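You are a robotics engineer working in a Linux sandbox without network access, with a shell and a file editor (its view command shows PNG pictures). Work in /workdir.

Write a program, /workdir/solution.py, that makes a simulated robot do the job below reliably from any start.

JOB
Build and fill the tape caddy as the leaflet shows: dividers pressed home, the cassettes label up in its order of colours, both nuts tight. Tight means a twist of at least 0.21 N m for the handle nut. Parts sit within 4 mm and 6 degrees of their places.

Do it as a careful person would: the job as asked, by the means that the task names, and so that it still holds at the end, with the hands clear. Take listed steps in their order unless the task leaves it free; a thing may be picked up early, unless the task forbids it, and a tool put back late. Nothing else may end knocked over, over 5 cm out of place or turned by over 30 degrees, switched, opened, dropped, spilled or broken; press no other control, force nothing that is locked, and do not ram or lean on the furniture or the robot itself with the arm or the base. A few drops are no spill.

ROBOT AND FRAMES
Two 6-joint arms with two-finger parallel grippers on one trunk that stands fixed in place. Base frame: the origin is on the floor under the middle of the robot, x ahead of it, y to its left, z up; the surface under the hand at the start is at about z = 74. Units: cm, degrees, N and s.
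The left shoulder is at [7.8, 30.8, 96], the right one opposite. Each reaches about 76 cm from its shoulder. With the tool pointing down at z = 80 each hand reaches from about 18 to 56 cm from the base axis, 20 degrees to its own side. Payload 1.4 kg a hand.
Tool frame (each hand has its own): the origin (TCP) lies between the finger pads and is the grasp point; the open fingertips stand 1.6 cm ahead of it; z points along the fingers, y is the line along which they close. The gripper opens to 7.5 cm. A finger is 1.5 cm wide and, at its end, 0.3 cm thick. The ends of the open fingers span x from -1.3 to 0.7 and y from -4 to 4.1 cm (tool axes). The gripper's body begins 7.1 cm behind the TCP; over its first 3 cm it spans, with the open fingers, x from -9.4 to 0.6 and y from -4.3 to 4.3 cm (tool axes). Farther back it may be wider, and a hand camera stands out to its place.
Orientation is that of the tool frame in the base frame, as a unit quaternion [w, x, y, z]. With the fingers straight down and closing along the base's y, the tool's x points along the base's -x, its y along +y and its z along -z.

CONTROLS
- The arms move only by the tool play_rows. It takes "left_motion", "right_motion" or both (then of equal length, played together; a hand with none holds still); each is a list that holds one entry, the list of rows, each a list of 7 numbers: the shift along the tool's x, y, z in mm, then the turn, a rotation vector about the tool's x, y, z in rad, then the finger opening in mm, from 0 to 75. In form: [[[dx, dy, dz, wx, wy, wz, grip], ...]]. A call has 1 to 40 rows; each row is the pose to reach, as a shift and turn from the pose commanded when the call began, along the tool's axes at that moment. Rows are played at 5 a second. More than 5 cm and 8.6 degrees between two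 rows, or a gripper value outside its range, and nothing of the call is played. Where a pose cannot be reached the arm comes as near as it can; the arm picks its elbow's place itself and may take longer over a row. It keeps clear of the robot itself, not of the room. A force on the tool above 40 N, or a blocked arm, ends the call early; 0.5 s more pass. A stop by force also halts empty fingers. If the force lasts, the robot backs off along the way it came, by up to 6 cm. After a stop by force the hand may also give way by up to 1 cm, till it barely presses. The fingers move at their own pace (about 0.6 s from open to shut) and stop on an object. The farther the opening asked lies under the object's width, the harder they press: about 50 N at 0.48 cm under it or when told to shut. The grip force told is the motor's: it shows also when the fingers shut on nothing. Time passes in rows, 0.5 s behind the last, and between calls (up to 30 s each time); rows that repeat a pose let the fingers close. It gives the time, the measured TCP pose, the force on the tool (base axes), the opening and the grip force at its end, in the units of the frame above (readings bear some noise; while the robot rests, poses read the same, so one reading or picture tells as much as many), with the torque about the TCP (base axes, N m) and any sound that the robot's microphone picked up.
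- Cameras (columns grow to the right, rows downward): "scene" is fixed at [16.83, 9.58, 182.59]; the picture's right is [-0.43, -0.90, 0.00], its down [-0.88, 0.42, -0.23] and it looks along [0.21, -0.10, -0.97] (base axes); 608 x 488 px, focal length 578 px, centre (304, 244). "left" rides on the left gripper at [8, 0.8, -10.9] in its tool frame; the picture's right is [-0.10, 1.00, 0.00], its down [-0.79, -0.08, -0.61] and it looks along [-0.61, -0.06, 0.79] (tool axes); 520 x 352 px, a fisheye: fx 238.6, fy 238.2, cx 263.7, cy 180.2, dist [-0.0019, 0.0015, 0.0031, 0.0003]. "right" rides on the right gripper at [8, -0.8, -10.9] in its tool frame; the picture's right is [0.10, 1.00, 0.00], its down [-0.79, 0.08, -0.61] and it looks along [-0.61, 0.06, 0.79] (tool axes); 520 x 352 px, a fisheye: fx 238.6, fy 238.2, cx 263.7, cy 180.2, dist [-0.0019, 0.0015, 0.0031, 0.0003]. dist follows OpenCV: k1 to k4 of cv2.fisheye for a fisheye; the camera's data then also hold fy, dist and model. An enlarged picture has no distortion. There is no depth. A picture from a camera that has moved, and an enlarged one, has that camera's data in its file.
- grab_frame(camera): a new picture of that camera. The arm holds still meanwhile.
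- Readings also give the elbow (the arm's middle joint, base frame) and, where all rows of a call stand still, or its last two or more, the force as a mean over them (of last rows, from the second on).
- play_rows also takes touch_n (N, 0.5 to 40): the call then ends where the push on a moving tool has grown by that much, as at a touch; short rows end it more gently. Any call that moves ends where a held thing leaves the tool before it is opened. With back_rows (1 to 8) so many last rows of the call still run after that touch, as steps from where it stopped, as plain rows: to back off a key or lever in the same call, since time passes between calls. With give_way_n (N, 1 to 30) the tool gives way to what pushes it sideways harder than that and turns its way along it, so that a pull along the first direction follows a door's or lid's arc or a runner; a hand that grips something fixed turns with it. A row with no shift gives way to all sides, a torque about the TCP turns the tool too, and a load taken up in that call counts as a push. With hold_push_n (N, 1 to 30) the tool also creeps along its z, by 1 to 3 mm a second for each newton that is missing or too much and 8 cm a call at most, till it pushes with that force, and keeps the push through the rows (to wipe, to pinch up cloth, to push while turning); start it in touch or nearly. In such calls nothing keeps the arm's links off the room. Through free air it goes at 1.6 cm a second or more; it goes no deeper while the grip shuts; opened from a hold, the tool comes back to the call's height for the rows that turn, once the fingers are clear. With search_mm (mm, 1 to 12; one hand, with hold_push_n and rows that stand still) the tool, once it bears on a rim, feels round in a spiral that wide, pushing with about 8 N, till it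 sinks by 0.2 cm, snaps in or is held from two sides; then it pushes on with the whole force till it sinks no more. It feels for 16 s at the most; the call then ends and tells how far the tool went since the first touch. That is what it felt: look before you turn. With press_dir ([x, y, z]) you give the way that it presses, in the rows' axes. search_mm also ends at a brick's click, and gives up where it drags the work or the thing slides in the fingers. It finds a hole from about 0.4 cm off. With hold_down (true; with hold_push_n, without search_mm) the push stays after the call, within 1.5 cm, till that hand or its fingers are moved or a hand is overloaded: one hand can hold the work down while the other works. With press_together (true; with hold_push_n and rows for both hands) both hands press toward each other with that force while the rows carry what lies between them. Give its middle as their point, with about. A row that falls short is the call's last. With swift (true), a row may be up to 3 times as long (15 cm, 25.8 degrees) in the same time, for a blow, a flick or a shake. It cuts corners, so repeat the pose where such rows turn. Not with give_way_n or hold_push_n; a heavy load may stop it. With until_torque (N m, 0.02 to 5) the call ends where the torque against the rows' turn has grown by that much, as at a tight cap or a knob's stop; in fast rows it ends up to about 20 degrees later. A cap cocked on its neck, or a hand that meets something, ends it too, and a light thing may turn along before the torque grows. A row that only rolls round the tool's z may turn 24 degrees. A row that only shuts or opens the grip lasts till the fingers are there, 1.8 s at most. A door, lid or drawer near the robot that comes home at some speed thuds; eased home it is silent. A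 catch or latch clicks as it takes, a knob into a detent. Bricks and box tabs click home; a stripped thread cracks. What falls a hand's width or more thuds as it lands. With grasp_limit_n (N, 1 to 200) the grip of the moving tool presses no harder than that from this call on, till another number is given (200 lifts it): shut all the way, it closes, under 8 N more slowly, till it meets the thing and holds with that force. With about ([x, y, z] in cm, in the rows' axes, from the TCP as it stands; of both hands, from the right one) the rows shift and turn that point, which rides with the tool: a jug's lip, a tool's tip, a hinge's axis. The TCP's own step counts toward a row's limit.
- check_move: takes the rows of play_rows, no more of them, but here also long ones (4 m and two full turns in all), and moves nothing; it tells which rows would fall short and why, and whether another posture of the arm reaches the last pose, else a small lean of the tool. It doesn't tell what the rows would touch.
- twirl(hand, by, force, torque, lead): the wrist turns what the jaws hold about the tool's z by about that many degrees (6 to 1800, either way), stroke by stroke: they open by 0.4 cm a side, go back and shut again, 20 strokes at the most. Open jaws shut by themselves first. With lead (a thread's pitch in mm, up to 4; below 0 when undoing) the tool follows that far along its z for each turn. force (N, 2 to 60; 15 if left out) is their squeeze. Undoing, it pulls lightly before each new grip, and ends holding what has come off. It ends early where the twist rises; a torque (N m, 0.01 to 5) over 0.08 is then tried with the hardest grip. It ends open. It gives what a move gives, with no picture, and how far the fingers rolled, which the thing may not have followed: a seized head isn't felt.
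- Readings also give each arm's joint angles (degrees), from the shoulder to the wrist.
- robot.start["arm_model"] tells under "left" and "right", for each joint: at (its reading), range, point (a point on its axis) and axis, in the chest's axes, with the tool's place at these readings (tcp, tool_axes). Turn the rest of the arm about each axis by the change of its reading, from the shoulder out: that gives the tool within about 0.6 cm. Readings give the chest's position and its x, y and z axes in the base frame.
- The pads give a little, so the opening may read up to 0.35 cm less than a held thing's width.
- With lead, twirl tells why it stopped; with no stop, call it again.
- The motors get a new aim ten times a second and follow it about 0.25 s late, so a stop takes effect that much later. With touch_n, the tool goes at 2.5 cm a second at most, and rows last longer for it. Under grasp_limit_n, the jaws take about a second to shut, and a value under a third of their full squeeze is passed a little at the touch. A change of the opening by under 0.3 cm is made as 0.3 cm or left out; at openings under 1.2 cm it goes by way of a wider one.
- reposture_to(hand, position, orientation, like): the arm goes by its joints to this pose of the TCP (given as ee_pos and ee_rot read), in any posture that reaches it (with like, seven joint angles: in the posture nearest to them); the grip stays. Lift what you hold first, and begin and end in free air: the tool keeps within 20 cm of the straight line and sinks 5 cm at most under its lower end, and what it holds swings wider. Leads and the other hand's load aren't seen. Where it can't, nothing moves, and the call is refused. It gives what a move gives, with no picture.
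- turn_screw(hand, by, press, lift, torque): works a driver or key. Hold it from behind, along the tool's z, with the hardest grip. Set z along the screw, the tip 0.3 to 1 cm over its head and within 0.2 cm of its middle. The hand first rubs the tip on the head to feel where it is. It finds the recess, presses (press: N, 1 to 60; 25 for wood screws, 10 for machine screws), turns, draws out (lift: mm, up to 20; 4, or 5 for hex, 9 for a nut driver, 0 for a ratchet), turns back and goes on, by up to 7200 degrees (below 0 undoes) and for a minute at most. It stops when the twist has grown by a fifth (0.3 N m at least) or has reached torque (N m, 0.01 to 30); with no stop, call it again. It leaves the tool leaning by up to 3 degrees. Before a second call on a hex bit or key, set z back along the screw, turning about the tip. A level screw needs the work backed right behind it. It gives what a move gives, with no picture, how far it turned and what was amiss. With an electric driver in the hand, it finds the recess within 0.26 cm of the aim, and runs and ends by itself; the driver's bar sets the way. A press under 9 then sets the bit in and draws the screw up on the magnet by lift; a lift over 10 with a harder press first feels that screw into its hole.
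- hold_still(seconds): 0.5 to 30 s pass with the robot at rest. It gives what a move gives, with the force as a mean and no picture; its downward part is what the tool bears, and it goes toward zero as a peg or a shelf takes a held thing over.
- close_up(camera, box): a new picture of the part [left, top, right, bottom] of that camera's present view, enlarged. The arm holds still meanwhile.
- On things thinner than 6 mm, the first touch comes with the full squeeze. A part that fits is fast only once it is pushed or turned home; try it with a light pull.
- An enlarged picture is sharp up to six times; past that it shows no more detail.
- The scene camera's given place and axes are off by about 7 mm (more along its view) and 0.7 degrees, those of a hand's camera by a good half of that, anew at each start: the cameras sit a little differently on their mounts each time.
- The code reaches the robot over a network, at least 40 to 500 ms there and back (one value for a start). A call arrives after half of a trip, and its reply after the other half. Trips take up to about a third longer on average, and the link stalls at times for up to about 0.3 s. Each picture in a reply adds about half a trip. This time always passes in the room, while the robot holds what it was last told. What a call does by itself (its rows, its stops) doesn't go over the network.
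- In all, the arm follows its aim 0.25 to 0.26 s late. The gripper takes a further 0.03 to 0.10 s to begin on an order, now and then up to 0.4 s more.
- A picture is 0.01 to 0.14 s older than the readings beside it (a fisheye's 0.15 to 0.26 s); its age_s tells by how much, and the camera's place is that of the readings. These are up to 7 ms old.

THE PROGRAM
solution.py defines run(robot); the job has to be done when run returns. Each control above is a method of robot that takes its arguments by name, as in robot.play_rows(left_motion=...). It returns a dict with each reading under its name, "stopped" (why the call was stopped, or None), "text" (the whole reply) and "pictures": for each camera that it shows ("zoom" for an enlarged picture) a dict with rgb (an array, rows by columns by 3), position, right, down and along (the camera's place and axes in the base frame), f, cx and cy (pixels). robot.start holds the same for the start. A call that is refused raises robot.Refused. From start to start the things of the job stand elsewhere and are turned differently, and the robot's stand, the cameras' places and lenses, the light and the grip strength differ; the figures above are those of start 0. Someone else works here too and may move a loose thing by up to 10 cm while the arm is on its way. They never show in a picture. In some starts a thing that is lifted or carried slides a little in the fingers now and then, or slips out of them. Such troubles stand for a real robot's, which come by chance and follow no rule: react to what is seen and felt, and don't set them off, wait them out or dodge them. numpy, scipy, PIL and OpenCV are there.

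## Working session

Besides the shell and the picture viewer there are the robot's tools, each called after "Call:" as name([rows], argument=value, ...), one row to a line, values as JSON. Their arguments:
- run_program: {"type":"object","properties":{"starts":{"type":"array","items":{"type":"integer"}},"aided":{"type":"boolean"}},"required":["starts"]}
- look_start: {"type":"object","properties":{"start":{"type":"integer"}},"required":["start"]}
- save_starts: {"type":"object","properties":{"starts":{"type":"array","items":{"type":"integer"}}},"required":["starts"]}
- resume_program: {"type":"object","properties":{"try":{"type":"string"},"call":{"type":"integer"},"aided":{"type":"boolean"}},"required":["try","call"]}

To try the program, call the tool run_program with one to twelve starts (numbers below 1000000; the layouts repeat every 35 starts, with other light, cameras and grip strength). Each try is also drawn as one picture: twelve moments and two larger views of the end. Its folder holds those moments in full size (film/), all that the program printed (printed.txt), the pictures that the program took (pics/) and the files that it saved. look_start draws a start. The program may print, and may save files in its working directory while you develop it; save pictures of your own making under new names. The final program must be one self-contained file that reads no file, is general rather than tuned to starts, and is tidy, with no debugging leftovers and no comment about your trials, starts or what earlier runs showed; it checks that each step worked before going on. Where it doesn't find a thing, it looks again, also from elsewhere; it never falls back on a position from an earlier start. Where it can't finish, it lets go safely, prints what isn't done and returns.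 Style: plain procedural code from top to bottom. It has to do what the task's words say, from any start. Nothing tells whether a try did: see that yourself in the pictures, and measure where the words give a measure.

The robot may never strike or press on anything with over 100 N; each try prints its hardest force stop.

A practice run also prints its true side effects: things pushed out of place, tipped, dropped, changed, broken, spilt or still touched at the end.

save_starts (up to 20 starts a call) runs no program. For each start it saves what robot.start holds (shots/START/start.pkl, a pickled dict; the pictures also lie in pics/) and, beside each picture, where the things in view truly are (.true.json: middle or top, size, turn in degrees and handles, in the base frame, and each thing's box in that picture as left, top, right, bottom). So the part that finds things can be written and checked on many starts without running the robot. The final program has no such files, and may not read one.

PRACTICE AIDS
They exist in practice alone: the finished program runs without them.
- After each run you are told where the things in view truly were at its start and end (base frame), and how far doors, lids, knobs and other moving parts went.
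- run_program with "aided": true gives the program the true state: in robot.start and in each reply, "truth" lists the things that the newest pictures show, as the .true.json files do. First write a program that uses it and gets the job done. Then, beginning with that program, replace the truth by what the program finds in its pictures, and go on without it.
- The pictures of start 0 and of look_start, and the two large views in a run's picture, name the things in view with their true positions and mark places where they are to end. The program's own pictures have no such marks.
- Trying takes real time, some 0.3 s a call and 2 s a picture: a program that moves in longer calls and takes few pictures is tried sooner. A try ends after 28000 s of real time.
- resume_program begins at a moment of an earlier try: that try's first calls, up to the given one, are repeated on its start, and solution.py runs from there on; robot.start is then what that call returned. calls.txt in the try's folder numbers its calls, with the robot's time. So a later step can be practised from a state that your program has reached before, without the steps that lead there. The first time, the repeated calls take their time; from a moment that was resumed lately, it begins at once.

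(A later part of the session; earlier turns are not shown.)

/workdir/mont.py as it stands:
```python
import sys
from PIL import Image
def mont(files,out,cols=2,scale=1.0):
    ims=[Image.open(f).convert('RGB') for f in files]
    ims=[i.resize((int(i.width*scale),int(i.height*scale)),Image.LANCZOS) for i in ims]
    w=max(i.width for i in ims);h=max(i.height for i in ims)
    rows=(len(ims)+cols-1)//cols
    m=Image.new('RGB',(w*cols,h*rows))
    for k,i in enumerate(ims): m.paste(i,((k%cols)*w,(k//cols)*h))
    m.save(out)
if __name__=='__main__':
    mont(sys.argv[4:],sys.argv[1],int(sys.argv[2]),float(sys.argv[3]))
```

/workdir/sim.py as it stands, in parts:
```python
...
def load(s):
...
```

View /workdir/v/m.jpg

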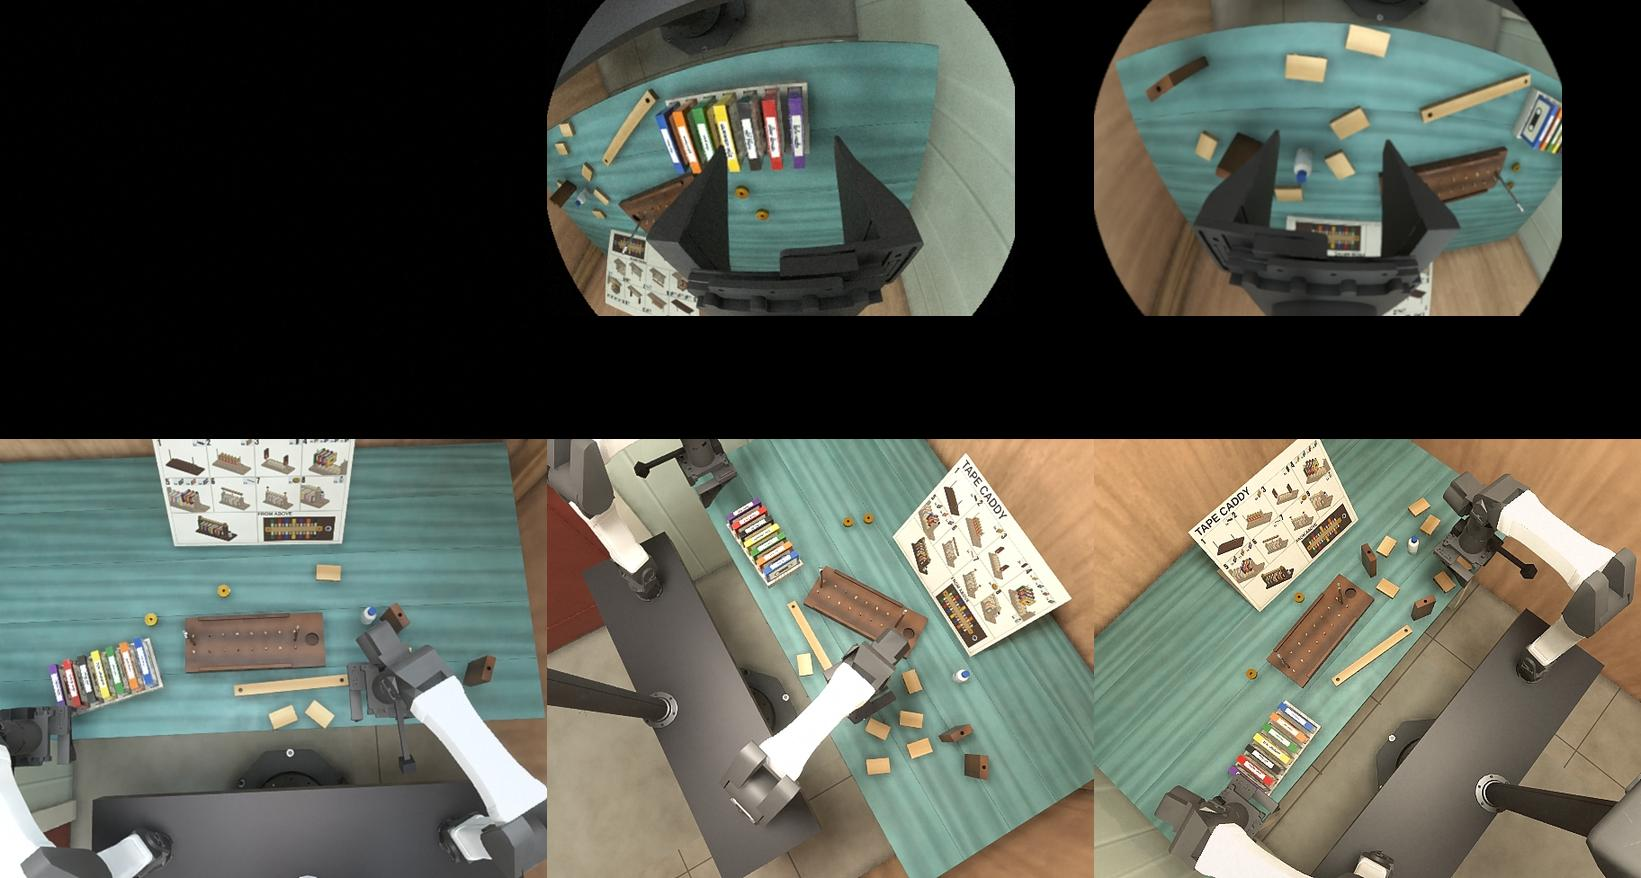

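```bash
cd /workdir && cat src/look.py; cat shots/45/pics/000_scene.json; python - <<'E'
import pickle,glob,numpy as np
for f in sorted(glob.glob('shots/*/start.pkl'),key=lambda f:int(f.split('/')[1])):
    s=pickle.load(open(f,'rb'))
    m=[round(float(s['pictures'][c]['rgb'].mean())) for c in ('scene','left','right')]
    if min(m)<50: print(f,m)
E
```

```text
# ---------------------------------------------------------------- looking

def log(*words):
    pass


def keep(*words):
    pass


def dump(*words):
    pass


def checkpoint(*words):
    pass


def adopt(pic, camera):
    """Tie a new picture to the filter; a hand camera's place tells that arm's joint readings."""
    if camera in HANDS:
        note_joints(camera, inverse(camera, camera_pose(pic) @ inv(ARM[camera]["mount"]))[0])
    return dict(pic, camera=camera)


def surroundings(pic, without=()):
    """All known solids near a picture's field of view, in the camera's frame."""
    view = inv(where(pic["camera"] + " camera"))
    pic["up"] = view[:3, 2]
    solids = [pair for hand in HANDS for pair in arm_solids(hand, hand != pic["camera"])]
    for name, thing in THING.items():
        if name not in without:
            solids += spread_out(thing["shape"], where(name))
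    h, w = pic["rgb"].shape[:2]
    corners = rays(pic, np.array([[0, 0], [w, 0], [0, h], [w, h]], float))
    axis = unit(corners.mean(0))
    opening = np.arccos((corners @ axis).min())
    near = []
    for T, s in solids:
        T = view @ T
        dist = np.linalg.norm(T[:3, 3])
        if dist < s["reach"] or np.arccos(T[:3, 3] @ axis / dist) < opening + np.arcsin(s["reach"] / dist) + 0.1:
            near.append((T, s))
    return near


def picture_noise(name, T):
    """What one picture cannot tell about a thing's pose: mostly its distance, and more so for a small thing."""
    size = 2 * THING[name]["shape"][0]["reach"]
    sight = inv(T)[:3, 3]
    cov = variances(0.008, 0.03 + 1.2 / size)
    cov[:3, :3] += np.outer(sight, sight) * (0.015 / size) ** 2
    return cov


def riders(name):
    return [n for n in THING if PARENT[n] == name]


def fit_thing(pic, name, extra=None):
    """Match a thing in a picture near where the filter expects it, without yet believing the result.
    With extra uncertainty, what rides on the thing is matched along with it."""
    T0, H, cov = relative(pic["camera"] + " camera", name)
    cov, family = cov + picture_noise(name, T0), [] if extra is None else riders(name)
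    before, others = cov if extra is None else cov + extra, surroundings(pic, [name] + family)
    shape = THING[name]["shape"] + [dict(s, T=T) for n in family for T, s in spread_out(THING[n]["shape"], VALUE[n])]
    T, after, share, count = match(pic, T0, before, lambda T, step: edge_samples(pic, T, shape, others, step))
    change = offset(T0, T)
    return dict(H=H, before=before, after=after, change=change, share=share, count=count, extra=extra,
                surprise=change @ np.linalg.solve(cov, change))


def believe(fit):
    update_filter(fit["H"], fit["before"], fit["change"], fit["after"])


def corners_of(name):
    thing = THING[name]
    signs = np.array(np.meshgrid([-1, 1], [-1, 1], [-1, 1])).reshape(3, -1).T
    return apply(where(name), np.vstack([apply(T, signs * half) for T, half in thing["blocks"]]))


def snapshot(camera, points=None, border=8):
    """A new picture: the camera's whole view, or an enlarged one of the part that holds the points."""
    robot = LINK["robot"]
    if points is not None:
        lens = ARM[camera]["lens"] if camera in HANDS else ROOM["lens"]
        h, w = lens["rgb"].shape[:2]
        P = apply(inv(where(camera + " camera")), points)
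        uv = project(lens, P[P[:, 2] > 1])
        if len(uv):
            low, high = np.clip(uv.min(0) - border, 0, [w, h]), np.clip(uv.max(0) + border, 0, [w, h])
            middle, half = (low + high) / 2, np.maximum((high - low) / 2, w / 13)
            frame_box = np.clip(np.r_[middle - half, middle + half], 0, [w, h, w, h]).astype(int)
            if (high - low).min() > 4 and half.max() < (150 if camera in HANDS else 280):
                return adopt(robot.close_up(camera=camera, box=frame_box.tolist())["pictures"]["zoom"], camera)
    return adopt(robot.grab_frame(camera=camera)["pictures"][camera], camera)


FINGER_OUTER = [(0.6, y, z) for y, z in ((4.18, 0.6), (4.29, 0), (4.43, -0.8),
                                         (4.69, -1.6), (5.11, -2.6), (5.94, -4.6))]
FINGER_INNER = [(x, 3.75, z) for x, z in ((-4.33, -3.8), (-3.72, -3), (-3.07, -2), (-2.44, -1), (-1.85, 0))]
FINGER_TIP = [(0.6, 3.86, 1.54), (0.6, 3.88, 1.54)]


def calibrate_mount(hand, pics):
    """Find where the camera sits from the open fingers' outline in the mean of several pictures."""
    pic = {key: pics[0][key] for key in ("f", "fy", "cx", "cy", "dist")}
    pic["rgb"] = np.mean([p["rgb"] for p in pics], 0)
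    X, tangent, edge = [], [], []
    for s in (-1, 1):
        for chain in (FINGER_OUTER, FINGER_INNER, FINGER_TIP):
            for a, b in zip(np.array(chain) * [1, s, 1], np.array(chain[1:]) * [1, s, 1]):
                X += [a + (b - a) * k for k in (0.17, 0.5, 0.83)]
                tangent += [s * unit(b - a)] * 3
                edge += [len(edge)] * 3

    def sample(T, _):
        P = apply(T, X)
        along = unit(project(pic, apply(T, np.array(X) + 0.01 * np.array(tangent))) - project(pic, P))
        return dict(X=np.array(X), across=along[:, ::-1] * [1, -1], change=np.full((len(X), 3), 3 ** -0.5),
                    known=np.ones(len(X), bool), edge=np.array(edge), dist=np.linalg.norm(P, axis=1))

    T0, H, cov = relative(hand + " camera", hand)
    cov = cov + variances(0.04, 0.6)
    T, after, share, _ = match(pic, T0, cov, sample)
    log("mount", hand, share, T[:3, 3], T0[:3, 3])
    if share > 0.6:
        update_filter(H, cov, offset(T0, T), after)
    return share > 0.6


def share_seen(hand, C, points, hidden=()):
    """The share of the points that the hand's camera would see from the pose C."""
    mount, held = VALUE[hand + " camera"], ARM[hand]["held"]
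    own = spread_out(hand_shape(round(ARM[hand]["grip"] / 10 if held is None else ARM[hand]["gap"], 1)), inv(mount))
    own += spread_out(THING[held]["shape"][:1], inv(mount) @ VALUE[held]) if held else []
    solids = arm_solids(other(hand)) + [pair for name, thing in THING.items() if name not in (*hidden, held)
                                        for pair in spread_out(thing["shape"][:1], where(name))]
    P = apply(inv(C), points)
    seen = in_view(ARM[hand]["lens"], project(ARM[hand]["lens"], P), 12) & (cast(0 * UP, unit(P), own)[1] < 0)
    return np.mean(seen & (cast(C[:3, 3], unit(points - C[:3, 3]), solids)[0] > np.linalg.norm(P, axis=1) - 0.4))


def find_view(hand, points, distances, liking=None, hidden=(), slopes=(28, 85)):
    """A posture from which the hand's camera sees the points well, or None. liking(sight) adds a cost."""
    rng, n = RANDOM, 5000
    target = (points.min(0) + points.max(0)) / 2
    az, slope = rng.uniform(0, 2 * np.pi, n), rng.uniform(*slopes, n) * DEG
    sight = -np.column_stack([np.cos(slope) * np.cos(az), np.cos(slope) * np.sin(az), np.sin(slope)])
    right = unit(np.cross(sight, rng.standard_normal((n, 3))))
    aim = Rotation.from_rotvec(np.column_stack([rng.uniform(-24, -8, n), rng.uniform(-10, 10, n), np.zeros(n)]) * DEG)
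    C = pose(np.stack([right, np.cross(sight, right), sight], -1) @ aim.as_matrix(),
             target - sight * rng.uniform(*distances, (n, 1)))
    q, room = solve(hand, C @ inv(VALUE[hand + " camera"]))
    cost = travel(ARM[hand]["joints"], q) / 60 + (liking(sight) if liking else 0) + 0.1 * np.maximum(12 - room, 0)
    order = np.flatnonzero(room > 4)
    order = order[np.argsort(cost[order])][:400]
    order = order[posture_gap(hand, q[order], obstacles()) > 2.5] if len(order) else order
    best = (np.inf, None)
    for k in order[:50]:
        if cost[k] > best[0]:
            break
        seen = share_seen(hand, C[k], points, hidden)
        if cost[k] + 6 * (1 - seen) < best[0] and seen > 0.3:
            best = (cost[k] + 6 * (1 - seen), q[k])
    return best[1]


def take_view(hand, points, distances, **options):
    """Bring a hand's camera to where it sees the points; the other arm makes way if need be. Tells whether it did."""
    for retry in (False, True):
        if not retry or park(other(hand)):
            q = find_view(hand, points, distances, **options)
            if q is not None and reach(hand, q):
                return True
    return False


# Where on an end face its mark lies, and two places beside the mark.
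MARKED = dict(divider=(DOWEL, 1.0, 2.55), upright=(DOWEL, 1.0, 2.55), cassette=(2.7, 3.9, 4.7))


def read_ends(pic, name):
    """Find which face of a divider or an upright has the dowel holes, and make that its bottom, or which face of
    a cassette has the label, and make that its top. A clearer view overrules an earlier one."""
    kind = THING[name]["kind"]
    if kind not in MARKED or PARENT[name] == "base":
        return
    T, solids, labelled = relative(pic["camera"] + " camera", name)[0], surroundings(pic, [name]), kind == "cassette"
    for side in (-1, 1):
        P = apply(T, [[(dx, s * y + dy, side * SIZE[kind][2] / 2) for dx in (-0.1, 0, 0.1) for dy in (-0.1, 0, 0.1)]
                      for y in MARKED[kind] for s in (-1, 1)])
        dist, uv = np.linalg.norm(P, axis=-1), project(pic, P)
        facing = -side * unit(P[0, 4]) @ T[:3, 2]
        seen = in_view(pic, uv[:, 4], 4) & (cast(0 * UP, unit(P[:, 4]), solids)[0] > dist[:, 4] - 0.3)
        if facing < 0.5 or facing * pic["f"] / dist.mean() < 10:
            continue
        rgb = pick_pixels(smooth(pic, 0.8), uv).mean(1)
        light = 1 / (rgb.min(1) + 10) if labelled else rgb.sum(1)
        ratios = [2 * light[k] / (light[k + 2] + light[k + 4]) for k in (0, 1) if seen[k::2].all()]
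        marked = bool(ratios) and max(ratios) < 0.75
        plain = bool(ratios) and min(ratios) > 0.92
        if plain and labelled:
            plain = likeness(pick_pixels(tones(pic), uv[seen]), name).mean() > 0.3
        clarity = facing * len(ratios) * (1.5 if marked else plain)
        log("holes", name, side, facing, np.array(ratios), marked, plain, THING[name].get("oriented"))
        if clarity > THING[name].get("oriented", 0.7):
            if marked == ((side > 0) != labelled):
                log("FLIP", name)
                turn_block(name, FLIP)
            THING[name]["oriented"] = min(clarity, 1.4)
            return


def read_nut(pic, name):
    """Turn a nut's pose over if the picture shows its collar on the other side."""
    plain = fit_thing(pic, name)
    if PARENT[name] != "base" and plain["share"] < 0.75 and plain["count"] > 35:
        shares = []
        for _ in range(2):
            shares.append(fit_thing(pic, name, slack(name, 0.4, 4))["share"])
            turn_block(name, FLIP)
        log("nut sides", name, np.array(shares))
        if shares[1] > max(shares[0] + 0.15, 0.65):
            log("FLIP", name)
            turn_block(name, FLIP)


def slack(name, cm, degrees):
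    """The covariance, in its own axes, with which a thing may have slid in the fingers or on the table."""
    if PARENT[name] not in HANDS:
        return level_cov(where(name), cm, degrees)
    A = adjoint(inv(VALUE[name]))
    return A @ variances([cm, 0.02 * cm, cm], [0.1 * degrees, degrees, 0.1 * degrees]) @ A.T


def vanished(pic, name):
    """Whether the bare table shows where a thing should be."""
    P = apply(relative(pic["camera"] + " camera", name)[0], skin(THING[name]["kind"])[0])
    P = P + 0.25 * (P.mean(0) - P)
    uv, depth = project(pic, P), cast(0 * UP, unit(P), surroundings(pic, [name]))[0]
    seen = (P[:, 2] > 2) & in_view(pic, uv, 4) & (depth > np.linalg.norm(P, axis=1))
    return seen.mean() > 0.4 and np.mean(likeness(pick_pixels(tones(pic), uv[seen]), "table") > 0.5) > 0.4


def track(pic, name):
    """Update a thing from a picture, searching wider if it isn't quite where it was expected.
    Gives True if it was found, False if it is not there and None if the picture can't tell."""
    fit = near = fit_thing(pic, name)
    good = 0.68 if name in FIXTURES else 0.78
    if fit["count"] < 12:
        return False if vanished(pic, name) else None
    for cm, degrees in ((0.4, 4), (1.3, 12)):
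        strained = fit["surprise"] > 30 and fit["extra"] is None
        if (fit["share"] < good or strained) and PARENT[name] != "base":
            wider = fit_thing(pic, name, slack(name, cm, degrees))
            gain = (wider["share"] - 0.3) * wider["count"] - (fit["share"] - 0.3) * fit["count"]
            if wider["share"] > 0.6 and wider["count"] > 15 and gain > (-1 if strained else 5 + 0.1 * fit["count"]):
                fit = wider
    log("track", pic["camera"], name, "share", fit["share"], fit["count"], "surprise", fit["surprise"],
        fit["change"] * [1, 1, 1, 57, 57, 57], "" if fit["extra"] is None else "WIDE")
    jumped = fit["extra"] is not None and fit["surprise"] > 150
    if name in FIXTURES and (jumped or fit["share"] < 0.55 and fit["count"] > 30):
        return False
    if fit["share"] < 0.5:
        return False if fit["count"] > 25 and fit["share"] < 0.4 or vanished(pic, name) else None
    if name in FIXTURES and fit["surprise"] < 20 and near["surprise"] < 30 and near["share"] > 0.5:
        fit = near
    if fit["extra"] is not None:
        loosen(name, fit["extra"])
    believe(fit)
    return True


def look(camera, names, points=None, border=10, neighbours=False, ends=False):
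    """Take a picture of the things and update them, and if asked all others in it. Gives track's verdicts."""
    pic = snapshot(camera, np.vstack([corners_of(name) for name in names]) if points is None else points, border)
    dump(pic, names)
    for name in names:
        if ends and THING[name]["kind"] == "nut":
            read_nut(pic, name)
    verdicts = {name: track(pic, name) for name in names}
    view = inv(where(camera + " camera"))
    for name in [n for n in THING if neighbours and n not in names and n != "leaflet"]:
        P = apply(view, where(name)[:3, 3])
        if P[2] > 3 and np.linalg.norm(P) < 42 and in_view(pic, project(pic, P), 5):
            verdicts[name] = track(pic, name)
    for name in verdicts:
        if ends and verdicts[name]:
            read_ends(pic, name)
    keep(pic, list(verdicts))
    return verdicts
{"position": [-28.06, -78.47, 229.47], "right": [0.7232, -0.6906, 0.0], "down": [-0.5759, -0.6031, -0.5519], "along": [0.3812, 0.3992, -0.8339], "f": 670.4, "cx": 304.0, "cy": 244.0, "age_s": 0.117}shots/45/start.pkl [0, 96, 97]
```

```bash
cd /workdir && grep -n '"scene\|scene ' src/{kin,state,cam,shapes,parts,track,look,find,move,plan,goal,act,fit,screw,drag,job}.py; cat src/job.py src/drag.py; python - <<'E'
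import json,glob
for f in sorted(glob.glob('shots/*/pics/000_scene.json'),key=lambda f:int(f.split('/')[1])):
    j=json.load(open(f)); print(f.split('/')[1],[round(x) for x in j['position']],round(j['f']),end=' | ')
E
```

```text
src/state.py:39:    set_block("scene camera", camera_pose(start["pictures"]["scene"]), variances([0.6, 0.6, 1.0], 0.6))
src/act.py:95:    """Ask the scene camera whether the base or the rack still stands where it did, and note it if not."""
src/act.py:96:    if look("scene", [name], border=40)[name] is False:
src/act.py:118:    return check_things("scene", loose)
src/fit.py:165:            if not sight_in(name, seat, [hand, "scene"]):


# ---------------------------------------------------------------- the job

PATIENCE = 7200.0


def refresh():
    """Check that all loose things still are where they were, and find those that aren't."""
    if not any(ARM[hand]["held"] for hand in HANDS):
        check_table()
    for name in sorted(ROOM["moved"], key=lambda name: (name not in FIXTURES, name)):
        if name in FIXTURES:
            relocate(name)
        else:
            search([name])
    ROOM["moved"].clear()


def loose_parts():
    return [name for name in THING if PARENT[name] is None and name not in FIXTURES]


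def caddy_space(height):
    """The box that the caddy fills once it is built up to this height, with a margin."""
    return where("base") @ shift([MIDDLE, 0, height / 2]), np.array([ROD + 2.0, 6.4, height / 2 + 0.8])


def set_aside(name, in_front=0.0):
    """Move a part, held or not, to a free place on the table, leaving so much room in front of the base.
    Tells whether that worked."""
    middle, half = caddy_space(ROD_TOP)
    spaces = [(middle, half), (shift(-in_front * AHEAD) @ middle, half)]
    for attempt in range(4):
        if name not in THING:
            return False
        poses = table_poses(THING[name]["kind"], obstacles([name]) + spaces, 4 + 3 * attempt)
        steady = min([toll for _, toll, _, _ in poses], default=0) + 0.07 * (1 + attempt)
        goals = [T for T, toll, _, _ in poses if toll < steady]
        steps = plan_transfer(name, goals, PICK_PATH, spots=0, whim=0.25 * attempt) if goals else []
        log("ASIDE PLAN", name, [(s[0], float(s[3]), s[4][:3, 3].round(1).tolist()) for s in steps])
        if steps and (holding(name) or pick(name, *steps[0][:4])) and put(name, steps[0][4]):
            return True
        refresh()
    return False


def clear_way(name, x):
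    """Set aside a loose part that keeps the hands from this part or from its seat, or else draw the part closer.
    Tells whether anything was moved."""
    ends = np.array([where(name)[:3, 3], apply(where("base"), [x, 0, PLATE])])
    near = sorted((n for n in loose_parts() if n != name), key=lambda n: box_gap(ends, *blocks_of(n)[0]).min())
    for group in [[n] for n in near[:4]] + [near[:3], near]:
        if plan_fitting(name, x, without=group) and any(set_aside(n) for n in group):
            return True
    return name in THING and not can_pick(name, obstacles([name])) and hook(name)


def draw_base():
    """Draw the base closer, a few cm at a time and keeping it square, while the hands hardly reach its high seats."""
    def cost(T):
        return strain(T) + (T[0, 0] / 0.07) ** 2

    for _ in range(12):
        T, fixed = where("base"), obstacles(["base", *riders("base"), *loose_parts()])
        if not strain(T):
            break
        pulls = [(x, across, along) for x in RODS for across in (0, 2.5, 4.5) for along in (0, 3, -3)]
        gain, pull = max([(cost(T) - cost(base_motion(*pull) @ T), pull) for pull in pulls
                          if stays_clear("base", base_motion(*pull), fixed)], default=(0, None))
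        if gain < 1:
            break
        ahead = [name for name in loose_parts() if not stays_clear("base", base_motion(*pull), blocks_of(name))]
        if not (any(set_aside(name, 8) for name in ahead) if ahead else drag_base(*pull)) and not ROOM["moved"]:
            break
        refresh()


def make_room(names, height):
    """Move those of the parts away that the caddy would shut in once it is built up to this height."""
    for name in names:
        for _ in range(4):
            if name not in loose_parts() or can_pick(name, obstacles([name]) + [caddy_space(height)]):
                break
            log("SHUT IN", name)
            if can_pick(name, obstacles([name])) and set_aside(name) or not hook(name) and not ROOM["moved"]:
                break
            refresh()


def install(name, x, insist):
    """Bring a part to its seat at x along the base, with as many regrasps as it takes, and if it is a nut,
    tighten it. Tells whether that is done."""
    setbacks = misfits = 0
    while setbacks < 10 and ROOM["clock"] < PATIENCE:
        refresh()
        if name not in THING and not search([name]):
            return False
        if PARENT[name] != "base":
            if THING[name]["kind"] in MARKED and not orient(name):
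                setbacks += 1 if ROOM["moved"] else 4
                continue
            steps = plan_fitting(name, x, whim=0.25 * setbacks)
            log("PLAN", name, 0.0, [(s[0], float(s[3]), s[4][:3, 3].round(1).tolist()) for s in steps])
            if not steps:
                if not (set_aside(name) if holding(name) else insist and clear_way(name, x)):
                    return False
                setbacks += 1
                continue
            seat = inv(where("base")) @ steps[-1][4]
            if not holding(name) and not pick(name, *steps[0][:4]):
                log("SETBACK pick")
                setbacks += 1
                continue
            if len(steps) > 1:
                setbacks += 0.3 if put(name, steps[0][4]) else 1
                continue
            if not fit(name, seat):
                log("SETBACK fit")
                setbacks, misfits = setbacks + 1, misfits + (not ROOM["moved"])
                if misfits == 2 and holding(name) and set_aside(name):
                    THING[name].pop("oriented", None)
                misfits %= 2
                continue
        if name not in NUTS or tighten(name, 0.1 * setbacks):
            return True
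        setbacks += 1
    return False


def do_step(names, seats):
    """Fit like parts to their seats, each to one that is near it. Gives the names of those left over."""
    tries, seats = {name: [] for name in names}, list(seats)

    def trouble(name, x):
        miss = np.sum((relative("base", name)[0][:2, 3] - [x, 0]) ** 2) if name in THING else 1e4
        return 1e6 * miss if name in riders("base") else miss + 1e4 * tries[name].count(x)

    while tries:
        names = list(tries)
        cost = np.array([[trouble(name, x) for x in seats] for name in names])
        failures, _, name, x = min((len(tries[names[i]]), cost[i, k], names[i], seats[k])
                                   for i, k in zip(*linear_sum_assignment(cost)))
        if failures == 3:
            break
        if install(name, x, failures > 0):
            del tries[name]
            seats.remove(x)
            log("DONE", name)
        else:
            log("FAILED", name)
            tries[name].append(x)
            if holding(name) and not set_aside(name):
                break
        checkpoint()
    return list(tries)


def steps_for(order):
    """The leaflet's steps: the parts, their seats along the base and the height that the caddy then has."""
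    return [(DIVIDERS, [MIDDLE + PITCH * (k - 2.5) for k in range(6)], PLATE + 3.8), (UPRIGHTS, RODS, PLATE + 10.5),
            *[([colour], [MIDDLE + PITCH * (k - 3)], PLATE + 10.5) for k, colour in enumerate(order)],
            (["handle"], [MIDDLE], PLATE + 12.1), (NUTS, RODS, ROD_TOP), (["bottle"], [RECESS], ROD_TOP)]


def clear_hands():
    """Put down whatever is still in a hand and take both arms out of the way."""
    for hand in HANDS:
        name = ARM[hand]["held"]
        with suppress(LINK["robot"].Refused, LookupError):
            if holding(name):
                set_aside(name)
        with suppress(LINK["robot"].Refused):
            free = feel(hand)
            for _ in range(80):
                if holding(name) and not touching(hand, free):
                    sink(hand, 0.5)
            if ARM[hand]["held"]:
                let_go(name, None, where(name), variances(1.0, 10))
    for hand in HANDS * 2:
        with suppress(LINK["robot"].Refused):
            park(hand)


def run(robot):
    LINK["robot"] = robot
    start_filter(robot.start)
    undone = DIVIDERS + UPRIGHTS + list(COLOURS) + ["handle"] + NUTS + ["bottle"]
    try:
        order = survey()
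        for names, seats, height in steps_for(order) if order else []:
            if "handle" in undone:
                draw_base()
            make_room([name for name in undone if name not in names], height)
            left = do_step(names, seats)
            undone = [name for name in undone if name in left or name not in names]
            if left:
                break
    except (robot.Refused, LookupError) as trouble:
        print("Stopped early:", trouble)
    clear_hands()
    print("Not done: " + ", ".join(undone) if undone else "The caddy is built and filled.")


# ---------------------------------------------------------------- drawing closer what is out of reach

def stays_clear(name, motion, boxes):
    """Whether a thing keeps off the boxes when it is drawn over the table."""
    points = apply(where(name), part_balls(kind_of(name))[:, :3])
    before, after = (min(box_gap(P, *block).min() for block in boxes) for P in (points, apply(motion, points)))
    return after > min(1.5, before - 0.1)


def best_pull(name, T, cost, opening, motion):
    """The hand and the one of the tool poses that draw a thing best, or None."""
    best, onward = (np.inf, None), [motion, up(3.0) @ motion]
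    for hand in HANDS:
        total = cost + reach_cost(hand, T, PICK_PATH + onward)
        for path, without in ((PICK_PATH, []), (onward, [name, *riders(name)])):
            ok = np.isfinite(total)
            total[ok] += crowd_cost(hand, T[ok], np.full(ok.sum(), opening), path, obstacles(without))
        if total.min() < best[0]:
            best = (total.min(), (hand, T[total.argmin()]))
    return best[1]


def strain(base):
    """By how many degrees the joints lack room to set the handle and the nuts on a base at this pose."""
    lack = []
    for kind, x in (("handle", MIDDLE), ("nut", RODS[0]), ("nut", RODS[1])):
        (G, width, _), seat = grasps(kind), base @ shift([x, 0, SEAT[kind]])
        goals = seat @ spin(np.arange(0, 360, 20 if kind in ROUND else 360) * DEG)
        T = np.array(fitting_path(kind, seat))[:, None, None] @ goals[:, None] @ G[(width > 2) & (G[:, 2, 2] < -0.7)]
        lack.append(12 - max(solve(hand, T)[1].min(0).max() for hand in HANDS))
    return np.maximum(lack, 0).sum()


def base_motion(x, across, along):
    """How the base moves when its rod at x is drawn so far toward the robot and so far along the base."""
    T, pivot = where("base"), -(SIZE["base"][0] ** 2 + SIZE["base"][1] ** 2) / 12 / x
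    return shift(along * T[:3, 0]) @ about(apply(T, [pivot, 0, 0]), -np.sign(T[0, 1]) * across / (x - pivot))


def drag_base(x, across, along):
    """Grip the base by its rod at x, or by the upright on that, and draw it. Tells whether it did."""
    post, (G, width, cost), opening = where("base") @ shift([x, 0, SEAT["upright"]]), grasps("upright"), 4.2
    bare = all(np.linalg.norm((where(name) - post)[:3, 3]) > 1 for name in riders("base"))
    on_rod = (width < 3) & (np.abs(G[:, 1, 3] + G[:, 1, 2]) < 0.1)
    motions = [base_motion(x, share * across, share * along) for share in np.linspace(0.07, 1, 14)]
    plan = best_pull("base", post @ G[on_rod], (cost + 0.1 * G[:, 2, 3])[on_rod], opening, motions[-1])
    log("DRAG", x, across, along, plan)
    if not plan or not grip("base", plan[0], inv(where("base")) @ plan[1], 0.75 if bare else 2.0, opening):
        return False
    hand, poses = plan[0], np.array(motions) @ where(plan[0])
    follow(hand, poses)
    relax(hand)
    VALUE["base"] = shift((apply(where(hand), UP) - apply(poses[-1], UP)) * [1, 1, 0]) @ motions[-1] @ VALUE["base"]
    set_grip(hand, opening)
    rise(hand, hover_height(hand, where(hand), 3.0))
    relocate("base")
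    return True


def hook(name):
    """Set the shut fingertips down behind a flat part's end and draw that a few cm closer. Tells whether it did."""
    T, half = where(name), np.array(SIZE[kind_of(name)]) / 2
    out, long = unit((T[:3, 3] - ARM[nearer_hand(T[:3, 3])]["foot"]) * [1, 1, 0]), T[:3, half.argmax()]
    way = unit(0.9 * (name == "handle") * long * (long @ out) - out)
    pulls = [apply(spin(angle * DEG), length * way) for length in (4.5, 3.5, 2.5, 1.5) for angle in (0, 30, -30)]
    pulls = [pull for pull in pulls if stays_clear(name, shift(pull), obstacles([name]))]
    if PARENT[name] or T[2, 3] > TABLE + 2 or not pulls:
        return False
    choices = np.meshgrid(np.array([-1, 1]) * max(half.max() - 2, 0), np.arange(2, 8, 0.2),
                          np.arange(10, 55, 5) * DEG, np.arange(0, 360, 45) * DEG)
    along, behind, lean, roll = np.reshape(choices, (4, -1))
    R = Rotation.from_rotvec(np.outer(lean, np.cross(out, UP))).as_matrix() @ (spin(roll) @ FLIP)[:, :3, :3]
    tips = (T[:3, 3] + np.outer(along, long) - np.outer(behind, unit(pulls[0]))) * [1, 1, 0] + (TABLE + 0.6) * UP
    pull = pulls[0] + 0.6 * unit(pulls[0])
    plan = best_pull(name, pose(R, tips) @ up(-1.6), 0.25 * behind + 0.3 * lean, 0.0, shift(pull))
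    log("HOOK", name, pull, plan)
    if not plan or not close_in(name, plan[0], inv(T) @ plan[1], 0.0):
        return False
    follow(plan[0], [shift(share * pull) @ where(plan[0]) for share in (*np.linspace(0.07, 1, 14), 1, 0.9)])
    rise(plan[0], 3.5)
    forget(name)
    return True
0 [17, 10, 183] 578 | 1 [-8, -73, 149] 519 | 2 [32, 60, 169] 535 | 3 [-29, -65, 182] 670 | 4 [24, -28, 184] 532 | 5 [33, -3, 182] 517 | 6 [22, -34, 183] 466 | 7 [-11, -65, 193] 670 | 8 [-3, -34, 171] 503 | 9 [-12, 47, 170] 562 | 10 [23, -36, 181] 457 | 11 [32, -49, 166] 445 | 12 [13, 62, 160] 466 | 13 [-7, -64, 197] 670 | 14 [22, 6, 184] 395 | 15 [-10, -43, 167] 522 | 16 [6, -52, 166] 466 | 17 [-12, -77, 183] 670 | 18 [14, -51, 164] 510 | 19 [-6, -76, 194] 640 | 35 [3, 0, 149] 239 | 36 [23, 14, 186] 453 | 37 [38, 58, 171] 497 | 38 [6, -51, 168] 511 | 39 [26, -27, 184] 438 | 40 [16, 48, 167] 600 | 41 [11, -64, 163] 485 | 42 [-13, -76, 183] 670 | 43 [4, 13, 216] 670 | 44 [18, 1, 192] 518 | 45 [-28, -78, 229] 670 | 46 [35, -11, 187] 478 | 47 [1, -31, 172] 474 | 48 [3, -79, 192] 670 | 49 [3, -44, 212] 670 | 50 [-45, -87, 218] 670 | 51 [-37, -75, 225] 670 | 52 [7, -73, 195] 661 | 53 [27, 6, 187] 521 | 54 [4, 57, 200] 670 | 70 [-33, -93, 216] 670 | 71 [27, -47, 183] 439 | 72 [20, 45, 214] 626 | 73 [28, 9, 185] 467 | 74 [-39, -90, 216] 670 | 75 [33, -56, 165] 450 | 76 [-20, 59, 193] 670 | 77 [-10, -60, 197] 670 | 78 [5, 2, 217] 670 | 79 [2, 0, 148] 254 | 80 [-31, -90, 221] 670 | 81 [-19, 70, 197] 670 | 82 [-23, -69, 230] 670 | 83 [0, -77, 192] 670 | 84 [-22, 49, 193] 670 | 85 [4, -32, 218] 652 | 86 [14, 10, 220] 670 | 87 [23, 5, 185] 505 | 88 [5, -67, 194] 670 | 89 [27, -3, 187] 557 | 
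```

```bash
cd /workdir && python mont.py v/m.jpg 8 0.4 $(for s in $(seq 35 54) $(seq 70 89); do echo shots/$s/pics/000_scene.png; done); cat shots/35/pics/000_scene.json; cat src/act.py
```

```text
{"position": [2.98, -0.01, 148.78], "right": [-0.0011, -1.0, 0.0], "down": [-0.8277, 0.0009, -0.5611], "along": [0.5611, -0.0006, -0.8277], "f": 238.8, "cx": 304.0, "cy": 244.0, "age_s": 0.086}

# ---------------------------------------------------------------- picking up and putting down

SQUEEZE = dict(divider=200, upright=200, handle=200, cassette=20, nut=30, bottle=12, base=30)
STIFFNESS = np.array([4.0, 3.6, 3.6, 0.23, 0.25, 0.2]) / DEG


def feel(hand):
    """What the arm reads now, to be compared with later readings."""
    return np.clip(ARM[hand]["force"][2], -3, 3) / 2, min(lag(hand), 0.4)


def touching(hand, free=(0.0, 0.0), more=0.0):
    """Whether the tool bears on something, by a force beyond what the joints' friction shows in free air."""
    least = max(3.5, 3 * np.median(ARM[hand]["unrest"])) + more
    return ARM[hand]["force"][2] > free[0] + least and lag(hand) > free[1] + 0.05 or lag(hand) > free[1] + 0.9


def levers(hand, q, point):
    """The joints' torques, in N m, for each newton along x, y and z at a point given in the tool frame."""
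    T, points, axes = forward(hand, q)
    return np.cross(axes, (apply(T, point) - points) / 100)


def bent(hand):
    """How far the load bends the arm upward, which its motors don't read."""
    lever = levers(hand, ARM[hand]["joints"], 0 * UP)[:, 2]
    return 100 * lever @ (VALUE[hand + " sag"] * lever) * max(ARM[hand]["force"][2] - 1.5, 0)


def push(hand, rest, point, force):
    """Command the soft joints beyond a posture so that a point of the tool pushes straight down with a force."""
    low, high = ARM[hand]["range"].T + np.array([[0.02], [-0.02]])
    T = forward(hand, np.clip(rest - force * levers(hand, rest, point)[:, 2] / STIFFNESS, low, high))[0]
    return play(hand, line(ARM[hand]["command"], T, 0.4, 2 * DEG) + [T])


def relax(hand):
    """Take the command back to where the arm is, till it hardly presses."""
    for _ in range(4):
        T = forward(hand, ARM[hand]["joints"])[0]
        if np.linalg.norm(ARM[hand]["force"]) < 4 and np.abs(offset(T, ARM[hand]["command"])[3:]).max() < DEG:
            break
        play(hand, line(ARM[hand]["command"], T, 0.5) + [T])


def settle(hand, goal, points, tolerance):
    """Correct the tool's pose till points that ride with it are this near to their places."""
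    for _ in range(7):
        miss = np.linalg.norm((apply(where(hand), points) - apply(goal, points)) * [1, 1, 0.3], axis=1).max()
        if miss < tolerance or np.linalg.norm(ARM[hand]["force"]) > 14:
            break
        nudge(hand, goal, gain=1.0 if miss > 0.3 else 0.75)
        tolerance *= 1.12
    log("settled", _, miss, ARM[hand]["force"])


def sink(hand, depth, step=0.5, aim=None):
    """Move the command straight down, whatever the tool meets, and sideways halfway to over the pose aimed at."""
    T, command = where(hand), ARM[hand]["command"]
    over = T if aim is None else moved(T, 0.5 * offset(T, up(T[2, 3] - aim[2, 3]) @ aim))
    goal = command @ inv(reading_for(hand, T)) @ reading_for(hand, up(-depth) @ over)
    return play(hand, line(command, goal, step) + [goal])


def workable(hand, T, path, name, opening):
    """Whether the arm can follow a path without the gripper or the arm touching other things."""
    there = np.array(path) @ T
    q, room = solve(hand, there)
    balls = [place_balls(there, hand_balls(hand, round(opening, 1))), arm_balls(hand, q)[..., :5, :]]
    return room.min() > 0.3 and clearance(np.concatenate(balls, -2), obstacles([name])).min() > 0.03


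def hover_height(hand, T, least):
    """The lowest height over a tool pose at which the hand is in free air, or the freest within reach."""
    heights = least + np.arange(0, 7, 0.75)
    room = solve(hand, up(heights) @ T)[1]
    gap = clearance(place_balls(up(heights) @ T, carried_balls(hand)), obstacles(), 1.5)
    return heights[np.argmax(np.where(np.minimum.accumulate(room) > 0.5, gap, -9))]


def forget(name):
    """A thing isn't where it was thought to be: from now on its place is unknown."""
    log("LOST", name)
    LAST_SEEN[name] = THING[name].get("fell from", where(name))[:3, 3] * [1, 1, 0] + TABLE * UP
    if PARENT[name] in HANDS:
        ARM[PARENT[name]].update(held=None, grip=75.0)
    PARENT[name] = None
    ROOM["moved"].add(name)
    del THING[name]


def in_place(name):
    """Ask the scene camera whether the base or the rack still stands where it did, and note it if not."""
    if look("scene", [name], border=40)[name] is False:
        log("SHIFTED", name)
        ROOM["moved"].add(name)
    return name not in ROOM["moved"]


def check_things(camera, names, **options):
    """Look, and forget the parts that are gone. Tells whether all things are still where they were."""
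    gone = [name for name, verdict in look(camera, names, ends=True, **options).items()
            if verdict is False and PARENT[name] in (None, "rack")]
    shifted = [name for name in FIXTURES if any(name in (n, PARENT[n]) for n in gone) and not in_place(name)]
    lost = [name for name in gone if name not in FIXTURES and PARENT[name] not in shifted]
    for name in lost:
        forget(name)
    return not (lost or shifted)


def check_table():
    """Whether all that is loose on the table still is where it was."""
    loose = [name for name in THING if PARENT[name] is None and name != "leaflet"]
    for name in loose:
        loosen(name, slack(name, 0.02, 0.1))
    return check_things("scene", loose)


def approach(hand, goal, also):
    """Go to a posture, but stop short of it to see whether anything was moved meanwhile."""
    return reach(hand, goal, also, 12) and check_table() and reach(hand, goal, also)


def check_hold(name):
    """Look how a part lies in the fingers now. Tells whether it is still there."""
    if not holding(name):
        forget(name)
        return False
    loosen(name, slack(name, 0.04, 0.5))
    look(PARENT[name], [name], ends=True)
    return True


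def over_base(name):
    return box_gap(where(name)[:3, 3] * [1, 1, 0] + (TABLE + 1) * UP, where("base"), np.array([16.6, 6.6, 2])) < 0


def close_in(name, hand, G, opening):
    """Bring the tool down to the pose G in a thing's frame, checking on the way that the thing is still there.
    Tells whether it got there."""
    a = ARM[hand]
    a["grip"] = 10 * opening
    tips = np.array([(0, s * a["grip"] / 20, 1.5) for s in (-1, 1)])
    for short in (12, 0):
        T = where(name) @ G
        height = hover_height(hand, T, 2.0)
        if not reach(hand, solve_exactly(hand, up(height) @ T), [solve_exactly(hand, T)], short):
            return False
        loosen(name, slack(name, 0.03, 0.3))
        if short and not check_table() or not check_things(hand, [name], neighbours=True, border=120 if short else 30):
            return False
        if np.abs(offset(T, where(name) @ G) / [1, 1, 1, 0.2, 0.2, 0.2]).max() > 1.2:
            return False
        if not workable(hand, where(name) @ G, PICK_PATH, name, a["grip"] / 10):
            log("not workable")
            return False
    settle(hand, up(height) @ where(name) @ G, tips, 0.2)
    for level in np.linspace(height, 0, int(height / 1.3) + 2)[1:]:
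        nudge(hand, up(level) @ where(name) @ G)
        if touching(hand, more=3):
            log("BLOCKED on pick", level, lag(hand), a["force"])
            rise(hand, height)
            return False
    look(hand, [name])
    settle(hand, where(name) @ G, tips, 0.13)
    return True


def grip(name, hand, G, width, opening):
    """Shut the fingers on a thing. Tells whether they hold it."""
    if not close_in(name, hand, G, opening):
        return False
    set_grip(hand, 0, grasp_limit_n=SQUEEZE[kind_of(name)])
    log("gripped", name, ARM[hand]["gap"], width)
    if width - 0.4 < ARM[hand]["gap"] < width + 0.25:
        return True
    set_grip(hand, opening)
    loosen(name, slack(name, 0.4, 6))
    rise(hand, hover_height(hand, where(hand), 2.0))
    return False


def pick(name, hand, start, G, width):
    """Grip a part and lift it. Tells whether that worked."""
    kind = THING[name]["kind"]
    turn_block(name, pose((inv(where(name)) @ start)[:3, :3], 0 * UP) if kind in ROUND else np.eye(4))
    if not grip(name, hand, G, width, opening_for(kind, width)):
        return False
    take_hold(name, hand, width)
    rise(hand, HOVER[kind] + 0.5 if kind == "cassette" or over_base(name) else 3.5)
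    return check_hold(name)


def take_hold(name, hand, width):
    """Tell the filter that the fingers have shut on a part, which lies flat and centred between them."""
    attach(name, hand)
    ARM[hand]["held"], THING[name]["width"] = name, width
    T = VALUE[name]
    A = adjoint(inv(T))
    loosen(name, A @ variances([0.03, 0.3, 0.03], [3, 0.6, 3]) @ A.T)
    axis = T[:3, np.argmax(np.abs(T[1, :3]))]
    T = pose(rot(np.cross(axis * np.sign(axis[1]), [0, 1, 0])), 0 * UP) @ T
    observe(hand, name, shift([0, -T[1, 3], 0]) @ T, A @ variances([5, 0.04, 5], [0.4, 30, 0.4]) @ A.T)


def let_go(name, parent, rest, noise):
    """Open the fingers; the part then rests at about this pose in its new parent's frame. Lifts the hand clear."""
    hand = PARENT[name]
    relax(hand)
    attach(name, parent)
    loosen(name, variances(0.1, 1.5))
    observe(parent, name, rest, noise)
    ARM[hand]["held"] = None
    set_grip(hand, opening_for(THING[name]["kind"], THING[name]["width"]))
    rise(hand, hover_height(hand, where(hand), 3.0) + 0.5)


def put(name, goal):
    """Set a held part down on the table. Tells whether that worked."""
    hand = PARENT[name]
    T = goal @ inv(VALUE[name])
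    height = hover_height(hand, T, 2.5)
    there = approach(hand, solve_exactly(hand, up(height) @ T), [solve_exactly(hand, T)])
    if not check_hold(name) or not there:
        return False
    T = goal @ inv(VALUE[name])
    if not workable(hand, T, PICK_PATH, name, opening_for(THING[name]["kind"], THING[name]["width"])):
        log("not workable")
        return False
    nudge(hand, up(0.55) @ T, 1.0)
    settle(hand, up(0.55) @ T, apply(VALUE[name], part_balls(THING[name]["kind"])[::5, :3]), 0.25)
    free = feel(hand)
    for _ in range(7):
        sink(hand, 0.22, 0.15)
        log("put", where(name)[2, 3] - goal[2, 3], lag(hand), ARM[hand]["force"])
        if touching(hand, free) or where(name)[2, 3] < goal[2, 3] - 0.12:
            break
    let_go(name, None, goal, level_cov(goal, 5, 30))
    return check_things(hand, [name], border=30)
```

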